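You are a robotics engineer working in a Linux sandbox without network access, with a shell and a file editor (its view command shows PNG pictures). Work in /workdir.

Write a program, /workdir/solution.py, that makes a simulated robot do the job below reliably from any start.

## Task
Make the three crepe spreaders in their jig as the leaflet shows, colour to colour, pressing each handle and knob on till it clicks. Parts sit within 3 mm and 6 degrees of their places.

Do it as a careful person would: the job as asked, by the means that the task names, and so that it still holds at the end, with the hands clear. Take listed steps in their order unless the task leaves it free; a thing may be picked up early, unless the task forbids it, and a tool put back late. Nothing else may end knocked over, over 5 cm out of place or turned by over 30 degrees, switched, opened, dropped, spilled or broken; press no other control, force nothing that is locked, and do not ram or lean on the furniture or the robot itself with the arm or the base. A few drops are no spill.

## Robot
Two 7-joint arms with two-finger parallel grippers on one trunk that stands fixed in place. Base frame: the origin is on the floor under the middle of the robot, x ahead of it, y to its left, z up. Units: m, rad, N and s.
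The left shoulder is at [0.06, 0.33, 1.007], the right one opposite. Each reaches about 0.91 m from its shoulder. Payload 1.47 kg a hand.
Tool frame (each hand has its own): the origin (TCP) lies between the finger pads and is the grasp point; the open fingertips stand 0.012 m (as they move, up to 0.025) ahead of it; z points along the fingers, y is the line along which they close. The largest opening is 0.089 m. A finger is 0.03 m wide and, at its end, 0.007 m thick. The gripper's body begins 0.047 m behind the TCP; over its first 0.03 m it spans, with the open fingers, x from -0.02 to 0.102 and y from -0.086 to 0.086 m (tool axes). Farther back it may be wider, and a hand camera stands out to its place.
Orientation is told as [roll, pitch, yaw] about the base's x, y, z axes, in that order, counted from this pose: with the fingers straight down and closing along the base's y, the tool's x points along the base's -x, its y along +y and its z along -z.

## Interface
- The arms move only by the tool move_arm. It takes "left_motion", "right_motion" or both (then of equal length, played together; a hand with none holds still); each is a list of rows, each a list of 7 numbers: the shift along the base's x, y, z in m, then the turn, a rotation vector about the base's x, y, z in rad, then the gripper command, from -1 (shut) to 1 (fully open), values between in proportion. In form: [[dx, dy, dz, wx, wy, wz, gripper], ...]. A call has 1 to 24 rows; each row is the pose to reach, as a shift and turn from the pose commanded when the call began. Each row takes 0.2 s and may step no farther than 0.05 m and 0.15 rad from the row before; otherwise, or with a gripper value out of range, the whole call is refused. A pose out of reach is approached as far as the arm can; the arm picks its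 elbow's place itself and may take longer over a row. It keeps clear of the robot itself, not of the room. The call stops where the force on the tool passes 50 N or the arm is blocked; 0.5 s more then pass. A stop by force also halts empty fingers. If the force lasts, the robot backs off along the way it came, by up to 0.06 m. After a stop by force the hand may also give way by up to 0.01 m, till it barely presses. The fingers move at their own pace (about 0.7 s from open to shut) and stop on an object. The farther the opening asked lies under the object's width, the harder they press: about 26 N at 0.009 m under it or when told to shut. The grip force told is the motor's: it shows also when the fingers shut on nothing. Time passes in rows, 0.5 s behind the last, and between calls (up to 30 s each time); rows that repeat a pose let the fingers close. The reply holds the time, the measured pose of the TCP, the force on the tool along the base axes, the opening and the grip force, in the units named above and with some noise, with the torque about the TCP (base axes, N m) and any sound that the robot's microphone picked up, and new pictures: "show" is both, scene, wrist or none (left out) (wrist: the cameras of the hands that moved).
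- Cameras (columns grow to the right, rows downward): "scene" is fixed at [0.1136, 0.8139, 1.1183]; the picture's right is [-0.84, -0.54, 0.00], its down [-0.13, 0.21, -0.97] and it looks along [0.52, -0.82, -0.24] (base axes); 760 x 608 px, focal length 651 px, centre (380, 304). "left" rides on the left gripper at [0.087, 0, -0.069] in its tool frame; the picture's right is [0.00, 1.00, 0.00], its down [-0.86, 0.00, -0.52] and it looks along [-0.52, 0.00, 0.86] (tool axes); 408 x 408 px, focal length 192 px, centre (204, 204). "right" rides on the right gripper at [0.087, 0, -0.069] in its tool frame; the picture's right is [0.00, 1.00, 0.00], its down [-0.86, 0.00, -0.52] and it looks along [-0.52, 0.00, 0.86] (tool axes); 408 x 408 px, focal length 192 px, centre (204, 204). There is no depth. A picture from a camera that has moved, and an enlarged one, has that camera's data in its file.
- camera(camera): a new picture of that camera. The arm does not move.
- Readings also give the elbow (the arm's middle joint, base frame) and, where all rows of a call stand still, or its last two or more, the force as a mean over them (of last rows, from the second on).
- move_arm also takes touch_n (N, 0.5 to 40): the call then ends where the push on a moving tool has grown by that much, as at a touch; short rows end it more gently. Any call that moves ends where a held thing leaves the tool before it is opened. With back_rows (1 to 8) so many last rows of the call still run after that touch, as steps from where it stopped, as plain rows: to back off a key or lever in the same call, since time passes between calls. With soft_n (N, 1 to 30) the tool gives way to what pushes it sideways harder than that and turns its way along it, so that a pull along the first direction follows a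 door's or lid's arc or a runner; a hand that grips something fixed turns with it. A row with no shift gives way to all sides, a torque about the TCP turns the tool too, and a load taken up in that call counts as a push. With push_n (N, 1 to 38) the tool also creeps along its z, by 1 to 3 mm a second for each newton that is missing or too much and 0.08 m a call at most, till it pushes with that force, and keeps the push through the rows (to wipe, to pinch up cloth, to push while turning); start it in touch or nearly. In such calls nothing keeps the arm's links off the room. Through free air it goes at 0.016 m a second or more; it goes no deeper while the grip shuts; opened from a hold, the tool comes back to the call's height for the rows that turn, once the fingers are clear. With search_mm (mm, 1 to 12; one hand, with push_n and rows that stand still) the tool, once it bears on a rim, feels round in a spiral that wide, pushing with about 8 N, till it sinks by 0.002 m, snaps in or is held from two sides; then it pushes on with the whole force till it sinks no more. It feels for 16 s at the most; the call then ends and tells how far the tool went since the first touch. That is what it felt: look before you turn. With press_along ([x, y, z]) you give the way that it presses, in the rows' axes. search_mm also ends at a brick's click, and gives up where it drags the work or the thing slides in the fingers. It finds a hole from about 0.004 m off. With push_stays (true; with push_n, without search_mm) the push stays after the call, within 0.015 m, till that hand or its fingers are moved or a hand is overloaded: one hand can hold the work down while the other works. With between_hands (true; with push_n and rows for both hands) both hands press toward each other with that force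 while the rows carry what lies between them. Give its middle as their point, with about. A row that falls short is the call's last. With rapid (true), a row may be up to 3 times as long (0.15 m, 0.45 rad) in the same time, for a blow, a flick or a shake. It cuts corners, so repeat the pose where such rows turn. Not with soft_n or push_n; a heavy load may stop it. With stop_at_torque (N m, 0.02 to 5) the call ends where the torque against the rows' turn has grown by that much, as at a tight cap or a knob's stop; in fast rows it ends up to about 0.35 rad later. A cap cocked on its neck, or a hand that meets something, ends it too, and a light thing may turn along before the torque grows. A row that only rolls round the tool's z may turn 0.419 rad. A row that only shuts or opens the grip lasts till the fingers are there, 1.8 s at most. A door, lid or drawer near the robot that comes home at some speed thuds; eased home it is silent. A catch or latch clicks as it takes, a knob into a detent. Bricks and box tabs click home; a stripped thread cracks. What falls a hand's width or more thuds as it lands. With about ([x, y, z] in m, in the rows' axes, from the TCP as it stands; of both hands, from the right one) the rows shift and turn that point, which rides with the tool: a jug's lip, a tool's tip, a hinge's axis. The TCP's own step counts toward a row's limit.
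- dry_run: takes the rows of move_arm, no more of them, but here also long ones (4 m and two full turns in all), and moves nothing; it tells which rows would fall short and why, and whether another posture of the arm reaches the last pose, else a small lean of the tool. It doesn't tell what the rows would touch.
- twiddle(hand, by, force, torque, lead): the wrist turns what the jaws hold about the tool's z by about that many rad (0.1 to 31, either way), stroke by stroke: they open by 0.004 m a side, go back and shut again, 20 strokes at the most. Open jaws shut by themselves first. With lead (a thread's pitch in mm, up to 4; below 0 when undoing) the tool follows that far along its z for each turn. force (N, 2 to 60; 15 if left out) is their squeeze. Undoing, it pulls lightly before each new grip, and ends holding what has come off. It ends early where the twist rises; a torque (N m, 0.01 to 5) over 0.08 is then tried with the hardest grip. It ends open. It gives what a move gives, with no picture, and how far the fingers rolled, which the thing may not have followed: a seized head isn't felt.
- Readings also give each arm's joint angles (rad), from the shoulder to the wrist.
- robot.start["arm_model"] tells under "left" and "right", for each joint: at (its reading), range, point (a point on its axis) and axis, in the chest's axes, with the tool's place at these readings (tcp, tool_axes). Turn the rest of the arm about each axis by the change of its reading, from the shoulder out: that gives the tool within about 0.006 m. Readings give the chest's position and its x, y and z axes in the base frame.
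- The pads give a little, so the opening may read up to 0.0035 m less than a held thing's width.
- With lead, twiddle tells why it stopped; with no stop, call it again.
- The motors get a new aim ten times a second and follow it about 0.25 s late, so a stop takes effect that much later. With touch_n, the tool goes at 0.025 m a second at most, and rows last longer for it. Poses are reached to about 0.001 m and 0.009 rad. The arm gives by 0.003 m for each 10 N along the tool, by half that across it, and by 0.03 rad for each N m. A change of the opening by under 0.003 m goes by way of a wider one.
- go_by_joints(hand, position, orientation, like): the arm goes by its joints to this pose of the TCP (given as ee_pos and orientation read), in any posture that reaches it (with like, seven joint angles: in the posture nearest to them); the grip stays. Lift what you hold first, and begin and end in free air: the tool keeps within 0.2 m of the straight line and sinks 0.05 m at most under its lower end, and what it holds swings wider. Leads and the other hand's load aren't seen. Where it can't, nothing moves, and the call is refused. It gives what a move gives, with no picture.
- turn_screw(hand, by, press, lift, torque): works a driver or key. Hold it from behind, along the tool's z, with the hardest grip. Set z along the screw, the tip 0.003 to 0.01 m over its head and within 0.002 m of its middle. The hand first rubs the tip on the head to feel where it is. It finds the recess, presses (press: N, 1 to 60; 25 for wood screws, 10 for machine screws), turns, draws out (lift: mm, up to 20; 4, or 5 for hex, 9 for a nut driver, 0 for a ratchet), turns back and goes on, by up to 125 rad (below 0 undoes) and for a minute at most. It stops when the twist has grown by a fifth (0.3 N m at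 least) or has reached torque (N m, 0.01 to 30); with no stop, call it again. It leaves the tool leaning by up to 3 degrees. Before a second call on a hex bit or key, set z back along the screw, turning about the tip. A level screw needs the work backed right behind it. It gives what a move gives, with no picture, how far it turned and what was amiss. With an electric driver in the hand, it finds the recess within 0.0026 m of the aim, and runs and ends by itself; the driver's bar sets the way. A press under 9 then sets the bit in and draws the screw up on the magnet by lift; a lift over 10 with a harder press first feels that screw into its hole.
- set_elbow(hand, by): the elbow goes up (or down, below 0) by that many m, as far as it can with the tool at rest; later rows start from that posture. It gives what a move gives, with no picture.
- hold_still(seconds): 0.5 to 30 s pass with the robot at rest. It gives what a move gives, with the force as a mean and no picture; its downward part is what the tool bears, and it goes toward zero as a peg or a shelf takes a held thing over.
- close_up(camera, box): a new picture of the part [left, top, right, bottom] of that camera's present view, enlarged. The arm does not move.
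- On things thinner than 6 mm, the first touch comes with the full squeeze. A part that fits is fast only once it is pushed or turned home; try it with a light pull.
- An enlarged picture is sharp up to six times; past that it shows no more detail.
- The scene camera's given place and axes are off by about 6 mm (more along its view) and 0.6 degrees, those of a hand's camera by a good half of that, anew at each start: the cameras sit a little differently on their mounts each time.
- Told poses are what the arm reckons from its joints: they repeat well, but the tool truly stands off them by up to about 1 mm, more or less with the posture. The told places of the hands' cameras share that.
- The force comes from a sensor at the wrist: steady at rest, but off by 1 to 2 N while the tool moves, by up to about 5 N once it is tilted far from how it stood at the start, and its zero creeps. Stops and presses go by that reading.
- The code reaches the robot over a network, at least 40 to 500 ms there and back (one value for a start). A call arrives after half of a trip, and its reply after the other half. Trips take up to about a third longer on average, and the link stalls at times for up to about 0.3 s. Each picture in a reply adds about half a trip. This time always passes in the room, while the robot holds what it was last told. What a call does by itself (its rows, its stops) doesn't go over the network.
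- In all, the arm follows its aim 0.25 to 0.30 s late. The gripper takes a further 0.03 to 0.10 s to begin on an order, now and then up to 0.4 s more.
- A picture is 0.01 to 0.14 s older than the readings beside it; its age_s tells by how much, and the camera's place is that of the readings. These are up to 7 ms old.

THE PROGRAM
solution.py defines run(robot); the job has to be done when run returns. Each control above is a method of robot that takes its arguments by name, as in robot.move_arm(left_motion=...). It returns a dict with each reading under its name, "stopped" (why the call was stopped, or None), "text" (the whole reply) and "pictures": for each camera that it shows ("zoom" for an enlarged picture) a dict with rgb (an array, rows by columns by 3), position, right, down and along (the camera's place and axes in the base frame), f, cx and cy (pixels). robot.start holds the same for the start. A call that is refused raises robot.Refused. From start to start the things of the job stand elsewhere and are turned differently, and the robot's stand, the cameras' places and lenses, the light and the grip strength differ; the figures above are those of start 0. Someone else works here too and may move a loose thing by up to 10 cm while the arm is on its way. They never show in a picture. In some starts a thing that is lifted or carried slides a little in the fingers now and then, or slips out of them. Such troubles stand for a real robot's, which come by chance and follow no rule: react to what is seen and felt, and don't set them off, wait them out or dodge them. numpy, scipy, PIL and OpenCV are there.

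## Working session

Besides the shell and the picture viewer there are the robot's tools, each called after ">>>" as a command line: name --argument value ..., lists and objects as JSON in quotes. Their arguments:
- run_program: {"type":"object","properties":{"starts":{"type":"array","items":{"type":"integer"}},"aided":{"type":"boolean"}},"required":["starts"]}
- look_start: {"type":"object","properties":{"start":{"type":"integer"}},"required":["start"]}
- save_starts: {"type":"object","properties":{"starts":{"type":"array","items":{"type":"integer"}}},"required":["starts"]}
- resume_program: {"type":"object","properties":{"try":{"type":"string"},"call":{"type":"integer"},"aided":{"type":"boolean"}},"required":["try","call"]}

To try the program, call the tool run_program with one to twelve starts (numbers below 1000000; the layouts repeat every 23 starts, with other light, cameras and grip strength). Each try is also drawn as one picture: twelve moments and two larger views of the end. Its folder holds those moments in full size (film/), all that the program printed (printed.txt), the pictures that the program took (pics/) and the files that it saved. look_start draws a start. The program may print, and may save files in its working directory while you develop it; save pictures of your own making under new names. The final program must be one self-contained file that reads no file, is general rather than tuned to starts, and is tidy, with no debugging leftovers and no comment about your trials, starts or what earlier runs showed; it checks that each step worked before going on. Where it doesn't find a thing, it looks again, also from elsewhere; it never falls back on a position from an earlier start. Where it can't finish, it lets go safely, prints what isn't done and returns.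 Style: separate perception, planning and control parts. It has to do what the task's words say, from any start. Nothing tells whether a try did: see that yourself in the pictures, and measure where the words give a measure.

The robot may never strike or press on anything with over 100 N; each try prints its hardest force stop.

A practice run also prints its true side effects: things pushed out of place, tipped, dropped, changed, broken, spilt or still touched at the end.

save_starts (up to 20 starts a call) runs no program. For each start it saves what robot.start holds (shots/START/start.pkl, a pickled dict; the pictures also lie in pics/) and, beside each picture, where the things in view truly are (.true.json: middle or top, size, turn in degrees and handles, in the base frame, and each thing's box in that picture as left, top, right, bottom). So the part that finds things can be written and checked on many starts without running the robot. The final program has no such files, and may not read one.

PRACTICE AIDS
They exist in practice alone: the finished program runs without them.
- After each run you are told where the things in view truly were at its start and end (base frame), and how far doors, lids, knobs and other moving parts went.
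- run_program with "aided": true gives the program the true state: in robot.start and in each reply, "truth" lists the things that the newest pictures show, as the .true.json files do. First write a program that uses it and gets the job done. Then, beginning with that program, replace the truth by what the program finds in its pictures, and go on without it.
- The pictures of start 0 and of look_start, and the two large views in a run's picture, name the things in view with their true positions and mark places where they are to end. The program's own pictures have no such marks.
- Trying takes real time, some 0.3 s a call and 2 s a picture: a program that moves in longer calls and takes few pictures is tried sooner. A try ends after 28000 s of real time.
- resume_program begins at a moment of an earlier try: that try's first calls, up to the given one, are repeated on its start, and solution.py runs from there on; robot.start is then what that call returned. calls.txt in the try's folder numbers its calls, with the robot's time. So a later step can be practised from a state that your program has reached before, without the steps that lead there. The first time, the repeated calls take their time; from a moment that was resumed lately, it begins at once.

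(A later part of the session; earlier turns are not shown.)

```bash
cd /workdir; ls runs/007_start2; wc -l runs/007_start2/printed.txt; head -150 runs/007_start2/printed.txt | cut -c1-230
```

```text
calls.txt
film
film.png
pics
printed.txt
solution.py
views.pkl
707 runs/007_start2/printed.txt
[   1.5]    #1 l 4 [ 0.   0.  88.7]  p=[0.4459, 0.1226, 1.0896] w=0.0887 F=[0.0, 0.2, -0.4] 
[   3.0]    #2 r 4 [ 0.   0.  76.7]  p=[0.4391, -0.2409, 1.09] w=0.0887 F=[0.0, 0.2, 0.0] 
[   6.8]    #3 l J   p=[0.4702, 0.4202, 1.0803] w=0.0887 F=[0.3, -0.4, 0.0] q=[-0.16 -0.51 -0.04  2.33 -0.02  0.92  0.  ] 
[  10.3]    #4 r J   p=[0.4696, -0.42, 1.0794] w=0.0887 F=[-0.2, 0.1, -0.2] q=[-0.15 -0.51 -0.06  2.33 -0.03  0.92  0.  ] 
[  11.8]    #5 l J   p=[0.4598, 0.3005, 1.0702] w=0.0887 F=[-0.1, -1.7, 1.1] q=[ 0.16 -0.81 -0.11  2.77  0.07  0.38 -0.2 ] 
[  12.8]    #6 l 1 [0. 0. 0.] {'show': 'wrist'} p=[0.4599, 0.3006, 1.0701] w=0.0887 F=[0.4, -1.3, 1.2] 
[  14.3]    #7 l J   p=[0.4698, 0.4199, 1.0807] w=0.0887 F=[-0.1, -0.7, -0.3] q=[-0.16 -0.52 -0.05  2.34 -0.03  0.92  0.01] 
[  15.8]    #8 r J   p=[0.4596, -0.2991, 1.0702] w=0.0887 F=[-0.3, 0.9, -0.2] q=[ 0.16 -0.81 -0.11  2.77  0.07  0.38 -0.2 ] 
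[  16.8]    #9 r 1 [0. 0. 0.] {'show': 'wrist'} p=[0.4599, -0.3, 1.0703] w=0.0887 F=[-0.3, 0.4, -0.1] 
[  16.8]  leaflet (array([0.792, 0.34 , 0.74 ]), -0.055)
[  16.8]  find_upright jig v[0, 1] p=[ 0.6388 -0.0242  0.741 ] z=[0.001 0.001 1.   ] yaw=-0.0 sup=0.75 pnt=0.75 n=257 (0.9s)
[  16.8]  find_upright red handle v[0, 1] p=[ 0.7038 -0.321   0.762 ] z=[-0.003  0.005  1.   ] yaw=0.4 sup=0.71 pnt=0.72 n=55 TRUE c=[0.706, -0.326, 0.821] tilt=0 err=[-2.4  5.3 -0. ] (0.2s)
[  16.8]  find_upright green handle v[0, 1] p=[ 0.651  -0.2373  0.762 ] z=[-0.007  0.003  1.   ] yaw=1.5 sup=0.65 pnt=0.71 n=59 TRUE c=[0.653, -0.241, 0.831] tilt=0 err=[-2.5  4.  -0. ] (0.2s)
[  16.8]  find_upright blue handle v[0, 1] p=[ 0.6773 -0.2788  0.762 ] z=[-0.003  0.001  1.   ] yaw=-4.8 sup=0.81 pnt=0.85 n=70 TRUE c=[0.679, -0.283, 0.841] tilt=0 err=[-2.   4.3 -0. ] (0.2s)
[  16.8]  find_upright red bar v[0, 1] p=[0.4155 0.2223 0.76  ] z=[0. 0. 1.] yaw=112.4 sup=0.93 pnt=0.96 n=109 TRUE c=[0.416, 0.223, 0.75] tilt=0 err=[-0.5 -0.7 -0. ] (0.3s)
[  16.8]  find_upright green bar v[0, 1] p=[0.5286 0.1359 0.7603] z=[0.001 0.001 1.   ] yaw=-118.0 sup=0.85 pnt=0.86 n=201 TRUE c=[0.529, 0.136, 0.75] tilt=0 err=[-0.4 -0.1  0.3] (0.4s)
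[  16.8]  find_upright blue bar v[0, 1] p=[0.6829 0.2185 0.7604] z=[0.001 0.001 1.   ] yaw=-138.1 sup=0.74 pnt=0.60 n=183 TRUE c=[0.684, 0.219, 0.75] tilt=0 err=[-1.1 -0.5  0.4] (0.3s)
[  16.8]  find_upright red knob v[0, 1] None TRUE c=[0.524, -0.27, 0.755] tilt=0 (0.1s)
[  16.8]  find_upright green knob v[0, 1] p=[ 0.859  -0.3054  0.7401] z=[ 0. -0.  1.] yaw=1.9 sup=0.73 pnt=0.68 n=19 TRUE c=[0.863, -0.309, 0.755] tilt=0 err=[-4.   3.6 -0.4] (0.1s)
[  16.8]  find_upright blue knob v[0, 1] p=[ 0.3937 -0.3853  0.74  ] z=[0. 0. 1.] yaw=-0.0 sup=0.93 pnt=0.81 n=13 TRUE c=[0.393, -0.391, 0.755] tilt=0 err=[ 0.7  5.7 -0.5] (0.1s)
[  24.7]    #11 r 14 [ 129.3  249.6 -156.8]  p=[0.5895, -0.0504, 0.9126] w=0.0887 F=[-0.3, 0.3, -0.4] q=[ 0.33  0.26  0.16  2.03 -0.09  0.46  0.06] 
[  25.6]    #12 r 1 [0. 0. 0.] {'show': 'wrist'} p=[0.5892, -0.0504, 0.913] w=0.0887 F=[0.0, 0.5, -0.3] 
[  28.6]    #14 r 10 [-62.5 -86.1 -84. ]  p=[0.5269, -0.1366, 0.8295] w=0.0887 F=[-0.8, 1.1, -0.6] q=[-0.8   0.92  0.87  2.62 -0.48 -0.84 -0.73] 
[  29.5]    #15 r 1 [0. 0. 0.] {'show': 'wrist'} p=[0.527, -0.1365, 0.8295] w=0.0887 F=[-0.6, 1.0, -0.6] 
[  33.2]    #17 r 13 [109.6 100.9  92.5]  p=[0.6355, -0.0352, 0.922] w=0.0887 F=[-0.1, 0.4, -0.1] q=[-0.19  0.79  0.94  1.37 -0.55  1.18 -0.64] 
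[  34.1]    #18 r 1 [0. 0. 0.] {'show': 'wrist'} p=[0.6369, -0.0356, 0.9219] w=0.0887 F=[0.2, 0.3, -0.1] 
[  39.0]    #20 r 19 [-8.8 16.1  0.1]  p=[0.6273, -0.0193, 0.9219] w=0.0887 F=[0.0, 0.2, -0.1] q=[ 0.17  0.64  0.52  1.38 -0.47  1.15  1.19] 
[  39.9]    #21 r 1 [0. 0. 0.] {'show': 'wrist'} p=[0.6271, -0.0192, 0.9218] w=0.0887 F=[0.1, 0.2, -0.1] 
[  39.9]  calibrate [2, 3, 4, 5, 1] [ 5.576  -0.5402 -2.3068  2.5723 -4.0076 -0.2189] [ 0.6405 -0.0242  0.741 ] -0.0004
[  42.7]    #23 r 7 [  0.    0.  138.2]  p=[0.6276, -0.0198, 1.0599] w=0.0887 F=[0.1, 0.1, -0.1] 
[  45.2]    #24 r J   p=[0.4698, -0.4201, 1.0801] w=0.0887 F=[0.2, 0.2, -0.1] q=[-0.16 -0.51 -0.05  2.33 -0.03  0.92  0.  ] 
[  50.1]    #26 l 20 [ 122.9 -414.9 -167.2]  p=[0.5928, 0.0054, 0.9126] w=0.0887 F=[0.1, -0.6, 0.7] q=[ 0.25  0.35  0.32  1.92 -0.2   0.5   0.13] 
[  51.0]    #27 l 1 [0. 0. 0.] {'show': 'wrist'} p=[0.5929, 0.0054, 0.9127] w=0.0887 F=[0.4, -0.4, 0.4] 
[  54.1]    #29 l 10 [-57.4  89.3 -83.7]  p=[0.5357, 0.0942, 0.8294] w=0.0887 F=[0.3, -1.8, 1.0] q=[-0.37  0.76  0.53  2.5  -0.64 -0.94 -0.34] 
[  55.0]    #30 l 1 [0. 0. 0.] {'show': 'wrist'} p=[0.5357, 0.0941, 0.8292] w=0.0887 F=[0.2, -1.6, 0.9] 
[  58.8]    #32 l 13 [ 103.4 -106.8   92.8]  p=[0.6389, -0.0124, 0.9219] w=0.0887 F=[0.2, -0.1, -0.1] q=[-0.13  1.01  1.16  1.18 -0.82  1.33 -0.56] 
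[  59.7]    #33 l 1 [0. 0. 0.] {'show': 'wrist'} p=[0.6388, -0.0124, 0.9219] w=0.0887 F=[-0.1, 0.0, -0.1] 
[  64.6]    #35 l 19 [ -9.2 -15.8   0.1]  p=[0.6302, -0.0285, 0.9224] w=0.0887 F=[0.4, 0.2, -0.1] q=[ 0.13  0.84  0.81  1.18 -0.73  1.3   1.27] 
[  65.5]    #36 l 1 [0. 0. 0.] {'show': 'wrist'} p=[0.6302, -0.0285, 0.9225] w=0.0887 F=[0.3, 0.1, 0.0] 
[  65.5]  calibrate [6, 7, 8, 9, 0] [ 0.7953  1.0193 -0.8801 -0.8138 -1.3761 -3.8448] [ 0.6398 -0.0246  0.741 ] 0.0015
[  65.5]  leaflet (array([0.792, 0.342, 0.74 ]), -0.01)
[  65.5]  find_again jig v[0, 1, 2, 3, 4, 5, 6, 7, 8, 9] p=[ 0.6402 -0.0244  0.7406] z=[0.003 0.001 1.   ] yaw=-0.0 sup=0.83 pnt=0.83 n=2170 (0.3s)
[  65.5]  find_again red handle v[0, 1, 2, 3, 4, 5, 6, 7, 8, 9] p=[ 0.7069 -0.3247  0.7621] z=[-0.001  0.005  1.   ] yaw=-5.6 sup=0.83 pnt=0.75 n=98 TRUE c=[0.706, -0.326, 0.821] tilt=0 err=[0.8 1.6 0.1] (0.1s)
[  65.5]  find_again green handle v[0, 1, 2, 3, 4, 5, 6, 7, 8, 9] p=[ 0.6528 -0.2409  0.7622] z=[-0.002  0.005  1.   ] yaw=-11.8 sup=0.78 pnt=0.79 n=270 TRUE c=[0.653, -0.241, 0.831] tilt=0 err=[-0.3  0.4  0.2] (0.2s)
[  65.5]  find_again blue handle v[0, 1, 2, 3, 4, 5, 6, 7, 8, 9] p=[ 0.6796 -0.2826  0.7623] z=[-0.001  0.001  1.   ] yaw=-12.1 sup=0.72 pnt=0.87 n=118 TRUE c=[0.679, -0.283, 0.841] tilt=0 err=[0.5 0.5 0.3] (0.1s)
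[  65.5]  find_again red bar v[0, 1, 2, 3, 4, 5, 6, 7, 8, 9] p=[0.4146 0.2229 0.7603] z=[0.    0.001 1.   ] yaw=113.0 sup=0.77 pnt=0.81 n=232 TRUE c=[0.416, 0.223, 0.75] tilt=0 err=[-1.4 -0.1  0.3] (0.1s)
[  65.5]  find_again green bar v[0, 1, 2, 3, 4, 5, 6, 7, 8, 9] p=[0.5289 0.1367 0.7606] z=[0.    0.002 1.   ] yaw=-117.8 sup=0.94 pnt=0.93 n=1067 TRUE c=[0.529, 0.136, 0.75] tilt=0 err=[-0.2  0.7  0.6] (0.2s)
[  65.5]  find_again blue bar v[0, 1, 2, 3, 4, 5, 6, 7, 8, 9] p=[0.6839 0.2201 0.7601] z=[0.    0.001 1.   ] yaw=-137.9 sup=0.92 pnt=0.84 n=919 TRUE c=[0.684, 0.219, 0.75] tilt=0 err=[-0.1  1.1  0.1] (0.2s)
[  65.5]  find_upright red knob v[0, 1, 2, 3, 4, 5, 6, 7, 8, 9] p=[ 0.5242 -0.2697  0.7402] z=[ 0. -0.  1.] yaw=-2.7 sup=0.97 pnt=0.95 n=71 TRUE c=[0.524, -0.27, 0.755] tilt=0 err=[ 0.2  0.3 -0.3] (0.6s)
[  65.5]  find_again green knob v[0, 1, 2, 3, 4, 5, 6, 7, 8, 9] p=[ 0.8628 -0.3083  0.7401] z=[ 0. -0.  1.] yaw=2.2 sup=0.87 pnt=0.83 n=39 TRUE c=[0.863, -0.309, 0.755] tilt=0 err=[-0.2  0.7 -0.4] (0.1s)
[  65.5]  find_again blue knob v[0, 1, 2, 3, 4, 5, 6, 7, 8, 9] p=[ 0.3954 -0.3895  0.74  ] z=[0. 0. 1.] yaw=10.9 sup=0.93 pnt=0.81 n=13 TRUE c=[0.393, -0.391, 0.755] tilt=0 err=[ 2.4  1.5 -0.5] (0.0s)
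[  65.5] FIT_PART red bar
[  65.5] PICK red bar ('right', array([1.97, 0.5 ]), array([-0.0029,  0.    ,  0.0112]), 0.042, array([ 0.33,  0.54,  0.74,  1.32,  0.07,  1.14, -1.04])) (0.3s)
[  76.0]    #38 l 7 [-30.2   0.  137.5]  p=[0.5991, -0.028, 1.0596] w=0.0887 F=[0.0, 0.0, 0.3] 
[  78.4]    #39 l J   p=[0.4692, 0.4198, 1.08] w=0.0887 F=[0.3, -0.3, 0.2] q=[-0.13 -0.51 -0.07  2.34 -0.04  0.92  0.01] 
[  81.3]    #40 r J   p=[0.4205, 0.2189, 1.0601] w=0.0887 F=[-0.5, 0.5, -0.6] q=[ 0.34  0.54  0.73  1.31  0.08  1.14 -1.05] 
[  85.0]    #41 r 11 [  -4.8    1.4 -223.5]  p=[0.4154, 0.2215, 0.8368] w=0.0418 F=[-0.1, 0.4, -0.4] q=[ 0.35  0.75  0.66  1.66  0.03  0.63 -1.17] 
[  85.9]    #42 r 1 [0. 0. 0.] {'show': 'wrist'} p=[0.4155, 0.2215, 0.8369] w=0.0418 F=[-0.1, 0.4, -0.5] 
[  85.9]  find_again red bar v[10] p=[0.4161 0.2236 0.7602] z=[0.    0.001 1.   ] yaw=112.4 sup=1.00 pnt=0.96 n=168 TRUE c=[0.416, 0.223, 0.75] tilt=0 err=[0.1 0.6 0.2] (0.0s)
[  89.6]    #43 r 14 [  1.7  -0.5 -65.4] {'touch_n': 6} p=[0.4176, 0.2214, 0.7716] w=0.0418 F=[0.0, 0.4, -0.3] q=[ 0.39  0.87  0.62  1.66  0.    0.51 -1.19] 
[  90.5]    #44 r 1 [-0.4 -0.4 -0.1]  p=[0.4164, 0.2212, 0.7714] w=0.0418 F=[0.0, 0.4, -0.4] 
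[  91.4]    #45 r 1 [ 0.8 -0.2  0.1]  p=[0.4175, 0.2202, 0.7713] w=0.0418 F=[-0.1, 0.3, -0.3] 
[  92.3]    #46 r 1 [-0.3  0.8  0.2]  p=[0.4172, 0.2213, 0.7712] w=0.0418 F=[-0.2, 0.2, -0.3] 
[  93.8]    #47 r 2 [0. 0. 0.]  p=[0.4171, 0.2213, 0.7713] w=0.022 F=[-0.2, 0.4, 0.1] 
[  95.3]    #48 r 4 [ 0.  0. 40.]  p=[0.4164, 0.2215, 0.8118] w=0.022 F=[-0.2, 0.4, -0.8] 
[  96.2]    #49 r 1 [0. 0. 0.] {'show': 'wrist'} p=[0.4164, 0.2216, 0.8115] w=0.022 F=[-0.1, 0.3, -0.9] 
[  96.2]  find_held red bar v[11] p=[0.4166 0.2243 0.7999] z=[-0.004  0.008  1.   ] yaw=112.4 sup=1.00 pnt=0.96 n=172 TRUE c=[0.416, 0.223, 0.79] tilt=0 err=[ 0.6  1.2 -0.1] (0.3s)
[  96.2] INSERT
[  96.2] BRING
[ 101.8]    #51 r 21 [ 221.4 -159.7   14.6]  p=[0.6383, 0.062, 0.8258] w=0.022 F=[-0.2, 0.3, -0.5] q=[ 1.14  0.81 -0.6   1.62  0.16  0.43  0.65] 
[ 102.7]    #52 r 1 [0. 0. 0.] {'show': 'wrist'} p=[0.6381, 0.062, 0.8258] w=0.022 F=[-0.2, 0.2, -0.4] 
[ 102.7]  find_held red bar v[12] p=[0.6404 0.0628 0.8145] z=[0.001 0.004 1.   ] yaw=0.1 sup=0.95 pnt=0.96 n=163 TRUE c=[0.64, 0.062, 0.805] tilt=1 err=[ 0.4  0.7 -0.5] (0.3s)
[ 102.7]  find_again jig v[12] p=[ 0.6407 -0.024   0.7403] z=[0.002 0.001 1.   ] yaw=-0.1 sup=0.94 pnt=0.93 n=177 (0.0s)
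[ 104.8]    #53 r 5 [  0.5  -1.7 -22.3] {'touch_n': 6} p=[0.6391, 0.0599, 0.8038] w=0.022 F=[-0.1, 0.2, -0.3] 
[ 105.7]    #54 r 1 [0. 0. 0.] {'show': 'wrist'} p=[0.6391, 0.0599, 0.8035] w=0.022 F=[-0.2, 0.1, -0.5] 
[ 105.7]  find_held red bar v[13] p=[0.6415 0.0609 0.7919] z=[ 0.009 -0.004  1.   ] yaw=0.1 sup=0.98 pnt=0.96 n=173 TRUE c=[0.641, 0.06, 0.783] tilt=0 err=[ 0.4  0.9 -1.1] (0.3s)
[ 105.7]  find_again jig v[13] p=[ 0.6405 -0.0239  0.7399] z=[ 0.002 -0.     1.   ] yaw=-0.1 sup=0.98 pnt=0.97 n=184 (0.0s)
[ 107.0]    #55 r 1 [-0.8  0.3 -0.1]  p=[0.6386, 0.0599, 0.8037] w=0.022 F=[-0.2, 0.1, -0.4] 
[ 107.9]    #56 r 1 [-0.3  0.3 -0.3]  p=[0.6385, 0.0608, 0.8036] w=0.022 F=[-0.3, 0.3, -0.5] 
[ 108.8]    #57 r 1 [-0.2 -0.6 -0.2]  p=[0.6378, 0.0598, 0.8029] w=0.022 F=[-0.3, 0.1, -0.5] 
[ 108.8] LOWER
[ 111.5]    #58 r 10 [  0.    0.  -23.5] {'touch_n': 5} p=[0.6386, 0.0602, 0.783] w=0.022 F=[-1.2, -0.6, 3.9] q=[ 1.11  0.89 -0.56  1.61  0.18  0.37  0.66] 
[ 112.4]    #59 r 1 [0.8 0.4 3.6]  p=[0.6385, 0.0602, 0.7831] w=0.022 F=[-0.4, 0.1, 0.6] 
[ 112.4] LOWER -> True
[ 112.4] RELEASE
[ 113.7]    #60 r 2 [0. 0. 0.]  p=[0.6385, 0.0602, 0.7831] w=0.0415 F=[-0.3, 0.2, 0.1] 
[ 115.6]    #61 r 6 [ 0.  0. 65.]  p=[0.6389, 0.0608, 0.8485] w=0.0415 F=[-0.4, 0.1, -0.1] 
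[ 116.5]    #62 r 1 [0. 0. 0.] {'show': 'wrist'} p=[0.6389, 0.0607, 0.848] w=0.0415 F=[-0.4, 0.2, -0.1] 
[ 116.5] IS_SEATED red bar
[ 116.5] IS_SEATED -> True
[ 116.5] FIT_PART green bar
[ 116.5] PICK green bar ('right', array([1.09, 0.5 ]), array([-0.0183,  0.    ,  0.009 ]), 0.042, array([ 0.41,  0.37,  0.42,  1.51,  0.  ,  0.81, -0.32])) (0.2s)
[ 119.8]    #64 r 10 [  0.   0. 212.]  p=[0.6383, 0.0605, 1.0606] w=0.0415 F=[-0.2, 0.0, 0.0] q=[ 1.16  0.57 -0.7   1.3   0.07  0.97  0.6 ] 
[ 122.0]    #65 r J   p=[0.5372, 0.1533, 1.0605] w=0.0415 F=[-0.3, 0.4, -0.4] q=[ 0.42  0.37  0.41  1.5  -0.    0.82 -0.31] 
[ 125.1]    #66 r 12 [   0.2   -0.3 -225.9]  p=[0.5372, 0.1528, 0.834] w=0.0415 F=[-0.2, 0.4, -0.4] q=[ 0.45  0.64  0.35  1.79 -0.06  0.28 -0.34] 
[ 126.0]    #67 r 1 [0. 0. 0.] {'show': 'wrist'} p=[0.5372, 0.1528, 0.8342] w=0.0415 F=[-0.3, 0.4, -0.5] 
[ 126.0]  find_again green bar v[15] p=[0.5296 0.1369 0.7604] z=[-0.     0.001  1.   ] yaw=-117.8 sup=1.00 pnt=0.96 n=189 TRUE c=[0.529, 0.136, 0.75] tilt=0 err=[0.6 0.9 0.4] (0.0s)
[ 129.4]    #68 r 13 [  1.    0.3 -64.8] {'touch_n': 6} p=[0.5386, 0.1529, 0.7694] w=0.0415 F=[-0.3, 0.5, -0.4] q=[ 0.49  0.78  0.3   1.78 -0.09  0.15 -0.34] 
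[ 130.7]    #69 r 2 [0. 0. 0.]  p=[0.5381, 0.1533, 0.7697] w=0.022 F=[-1.5, 1.3, -0.3] 
[ 132.2]    #70 r 4 [ 0.  0. 40.]  p=[0.5389, 0.1527, 0.8092] w=0.022 F=[-0.4, 0.5, -1.0] 
[ 133.1]    #71 r 1 [0. 0. 0.] {'show': 'wrist'} p=[0.5389, 0.1529, 0.8092] w=0.022 F=[-0.4, 0.5, -1.1] 
[ 133.1]  find_held green bar v[16] p=[0.5303 0.1363 0.7999] z=[-0.001  0.003  1.   ] yaw=-117.9 sup=1.00 pnt=0.92 n=114 TRUE c=[0.53, 0.136, 0.79] tilt=0 err=[ 0.3  0.2 -0.1] (0.3s)
[ 133.1] INSERT
[ 133.1] BRING
[ 137.2]    #73 r 14 [ 120.4 -176.6   14. ]  p=[0.6591, -0.0241, 0.8239] w=0.022 F=[-0.4, 0.1, -0.5] q=[ 0.91  0.67 -0.44  1.79 -0.02  0.3   0.63] 
[ 138.1]    #74 r 1 [0. 0. 0.] {'show': 'wrist'} p=[0.6588, -0.0238, 0.8238] w=0.022 F=[-0.2, 0.2, -0.4] 
[ 138.1]  find_held green bar v[17] p=[ 0.6393 -0.0231  0.8139] z=[ 0.001 -0.005  1.   ] yaw=179.7 sup=0.96 pnt=0.92 n=114 TRUE c=[0.639, -0.024, 0.804] tilt=0 err=[ 0.3  0.9 -0.1] (0.3s)
[ 138.1]  find_again jig v[17] p=[ 0.6408 -0.0243  0.7396] z=[ 0.003 -0.001  1.   ] yaw=-0.1 sup=0.96 pnt=0.95 n=157 (0.0s)
[ 140.3]    #75 r 5 [  1.7  -1.  -22.3] {'touch_n': 6} p=[0.6604, -0.0243, 0.8008] w=0.022 F=[-0.3, 0.5, -0.4] 
[ 141.2]    #76 r 1 [0. 0. 0.] {'show': 'wrist'} p=[0.6605, -0.0245, 0.8009] w=0.022 F=[-0.2, 0.3, -0.4] 
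[ 141.2]  find_held green bar v[18] p=[ 0.6409 -0.0234  0.791 ] z=[-0.001  0.005  1.   ] yaw=179.7 sup=0.96 pnt=0.92 n=127 TRUE c=[0.641, -0.024, 0.782] tilt=1 err=[-0.1  0.6 -1. ] (0.3s)
[ 141.2]  find_again jig v[18] p=[ 0.6406 -0.0241  0.7397] z=[ 0.004 -0.001  1.   ] yaw=-0.1 sup=0.98 pnt=0.97 n=200 (0.0s)
[ 142.7]    #77 r 1 [-0.2 -0.7  0.6]  p=[0.6607, -0.0253, 0.8021] w=0.022 F=[-0.1, 0.3, -0.6] 
[ 143.6]    #78 r 1 [-0.4  0.1 -0.6]  p=[0.6607, -0.0254, 0.8017] w=0.022 F=[0.0, 0.3, -0.5] 
[ 143.6] LOWER
[ 145.4]    #79 r 10 [  0.    0.  -24.2] {'touch_n': 5} p=[0.6603, -0.0252, 0.791] w=0.022 F=[-0.4, 0.3, -0.4] q=[ 0.88  0.74 -0.42  1.77 -0.01  0.26  0.62] STOP stopped in row 6 (right hand): the force on the tool changed by as m
[ 146.3]    #80 r 1 [-0.4  0.2  0. ]  p=[0.6603, -0.025, 0.7912] w=0.022 F=[-0.5, 0.4, -0.6] 
[ 148.2]    #81 r 6 [  0.    0.  -13.7] {'touch_n': 8} p=[0.6601, -0.0247, 0.7813] w=0.022 F=[-3.9, -1.5, 5.3] 
[ 149.1]    #82 r 1 [-0.2  0.3  3.8]  p=[0.6592, -0.0248, 0.7815] w=0.022 F=[-0.4, 0.4, 0.3] 
[ 149.1] LOWER -> True
[ 149.1] RELEASE
[ 150.4]    #83 r 2 [0. 0. 0.]  p=[0.6595, -0.0248, 0.7815] w=0.0425 F=[-0.2, 0.2, -0.1] 
[ 152.3]    #84 r 6 [ 0.  0. 65.]  p=[0.659, -0.0245, 0.8463] w=0.0425 F=[-0.4, 0.3, -0.2] 
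[ 153.3]    #85 r 1 [0. 0. 0.] {'show': 'wrist'} p=[0.6593, -0.0246, 0.8464] w=0.0425 F=[-0.2, 0.3, -0.2] 
[ 153.3] IS_SEATED green bar
[ 153.3] IS_SEATED -> True
[ 153.3] FIT_PART blue bar
[ 153.3] PICK blue bar ('left', array([0.73, 0.5 ]), array([ 0.0029, -0.    ,  0.0112]), 0.042, array([ 0.84,  0.38, -0.66,  1.5 , -0.21,  1.06,  1.06])) (0.3s)
[ 156.5]    #87 r 10 [  0.    0.  213.6]  p=[0.6593, -0.025, 1.0605] w=0.0425 F=[-0.1, 0.3, 0.0] q=[ 0.92  0.38 -0.48  1.5  -0.09  0.86  0.56] 
[ 158.7]    #88 r J   p=[0.4699, -0.4204, 1.0798] w=0.0418 F=[-0.2, 0.0, 0.1] q=[-0.15 -0.51 -0.06  2.34 -0.03  0.91  0.  ] 
[ 160.9]    #89 l J   p=[0.6815, 0.2178, 1.06] w=0.0887 F=[0.8, 0.0, 0.0] q=[ 0.82  0.38 -0.63  1.5  -0.22  1.06  1.07] 
[ 163.8]    #90 l 11 [   0.3    0.4 -223.6]  p=[0.6822, 0.2193, 0.8361] w=0.0418 F=[0.6, -0.3, 0.0] q=[ 0.76  0.62 -0.57  1.81 -0.22  0.55  1.24] 
[ 164.7]    #91 l 1 [0. 0. 0.] {'show': 'wrist'} p=[0.6822, 0.2192, 0.8365] w=0.0418 F=[0.7, -0.1, -0.1] 
[ 164.7]  find_again blue bar v[20] p=[0.6838 0.2192 0.7602] z=[0.    0.001 1.   ] yaw=-137.9 sup=1.00 pnt=0.96 n=211 TRUE c=[0.684, 0.219, 0.75] tilt=0 err=[-0.2  0.2  0.2] (0.0s)
[ 168.3]    #92 l 14 [ -0.5  -1.9 -65.1] {'touch_n': 6} p=[0.6816, 0.2167, 0.7707] w=0.0425 F=[0.3, -0.2, 0.1] q=[ 0.74  0.76 -0.54  1.81 -0.2   0.42  1.28] 
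[ 169.2]    #93 l 1 [0.1 0.6 0.7]  p=[0.6815, 0.2175, 0.7721] w=0.0425 F=[0.6, -0.3, 0.0] 
[ 170.2]    #94 l 1 [ 0.2 -0.2 -0.7]  p=[0.6818, 0.2173, 0.7709] w=0.0425 F=[0.4, -0.1, -0.2] 
[ 171.1]    #95 l 1 [-0.1  0.   0.5]  p=[0.6819, 0.2173, 0.7724] w=0.0425 F=[0.6, -0.4, -0.2] 
[ 172.6]    #96 l 2 [0. 0. 0.]  p=[0.6818, 0.2174, 0.7722] w=0.022 F=[0.6, -0.2, 0.0] 
[ 174.1]    #97 l 4 [ 0.  0. 40.]  p=[0.6812, 0.2175, 0.8117] w=0.022 F=[0.5, -0.1, -0.6] 
[ 175.0]    #98 l 1 [0. 0. 0.] {'show': 'wrist'} p=[0.6817, 0.2171, 0.8115] w=0.022 F=[0.4, -0.2, -0.7] 
[ 175.0]  find_held blue bar v[21] p=[0.6841 0.2191 0.8003] z=[0.01  0.009 1.   ] yaw=-137.9 sup=0.99 pnt=0.92 n=136 TRUE c=[0.684, 0.219, 0.79] tilt=0 err=[0.  0.  0.3] (0.3s)
[ 175.0] INSERT
[ 175.0] BRING
[ 179.7]    #100 l 17 [ -44.3 -326.1   13.3]  p=[0.6377, -0.1088, 0.8254] w=0.022 F=[0.3, -0.7, -0.3] q=[ 0.91  0.82 -0.27  1.44 -0.28  0.54  0.96] 
[ 180.6]    #101 l 1 [0. 0. 0.] {'show': 'wrist'} p=[0.6377, -0.1088, 0.8251] w=0.022 F=[0.4, -0.4, -0.4] 
[ 180.6]  find_held blue bar v[22] p=[ 0.6411 -0.1092  0.8133] z=[ 0.01  -0.001  1.   ] yaw=179.9 sup=0.92 pnt=0.92 n=126 TRUE c=[0.641, -0.109, 0.803] tilt=1 err=[ 0.  -0.2  0.3] (0.3s)
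[ 180.6]  find_again jig v[22] p=[ 0.6399 -0.0252  0.74  ] z=[ 0.005 -0.001  1.   ] yaw=0.2 sup=0.92 pnt=0.91 n=162 (0.0s)
[ 182.7]    #102 l 5 [ -0.7  -1.1 -21.4] {'touch_n': 6} p=[0.6369, -0.11, 0.8034] w=0.022 F=[0.6, -0.3, 0.0] 
[ 183.6]    #103 l 1 [0. 0. 0.] {'show': 'wrist'} p=[0.6369, -0.11, 0.8036] w=0.022 F=[0.7, -0.4, -0.2] 
```

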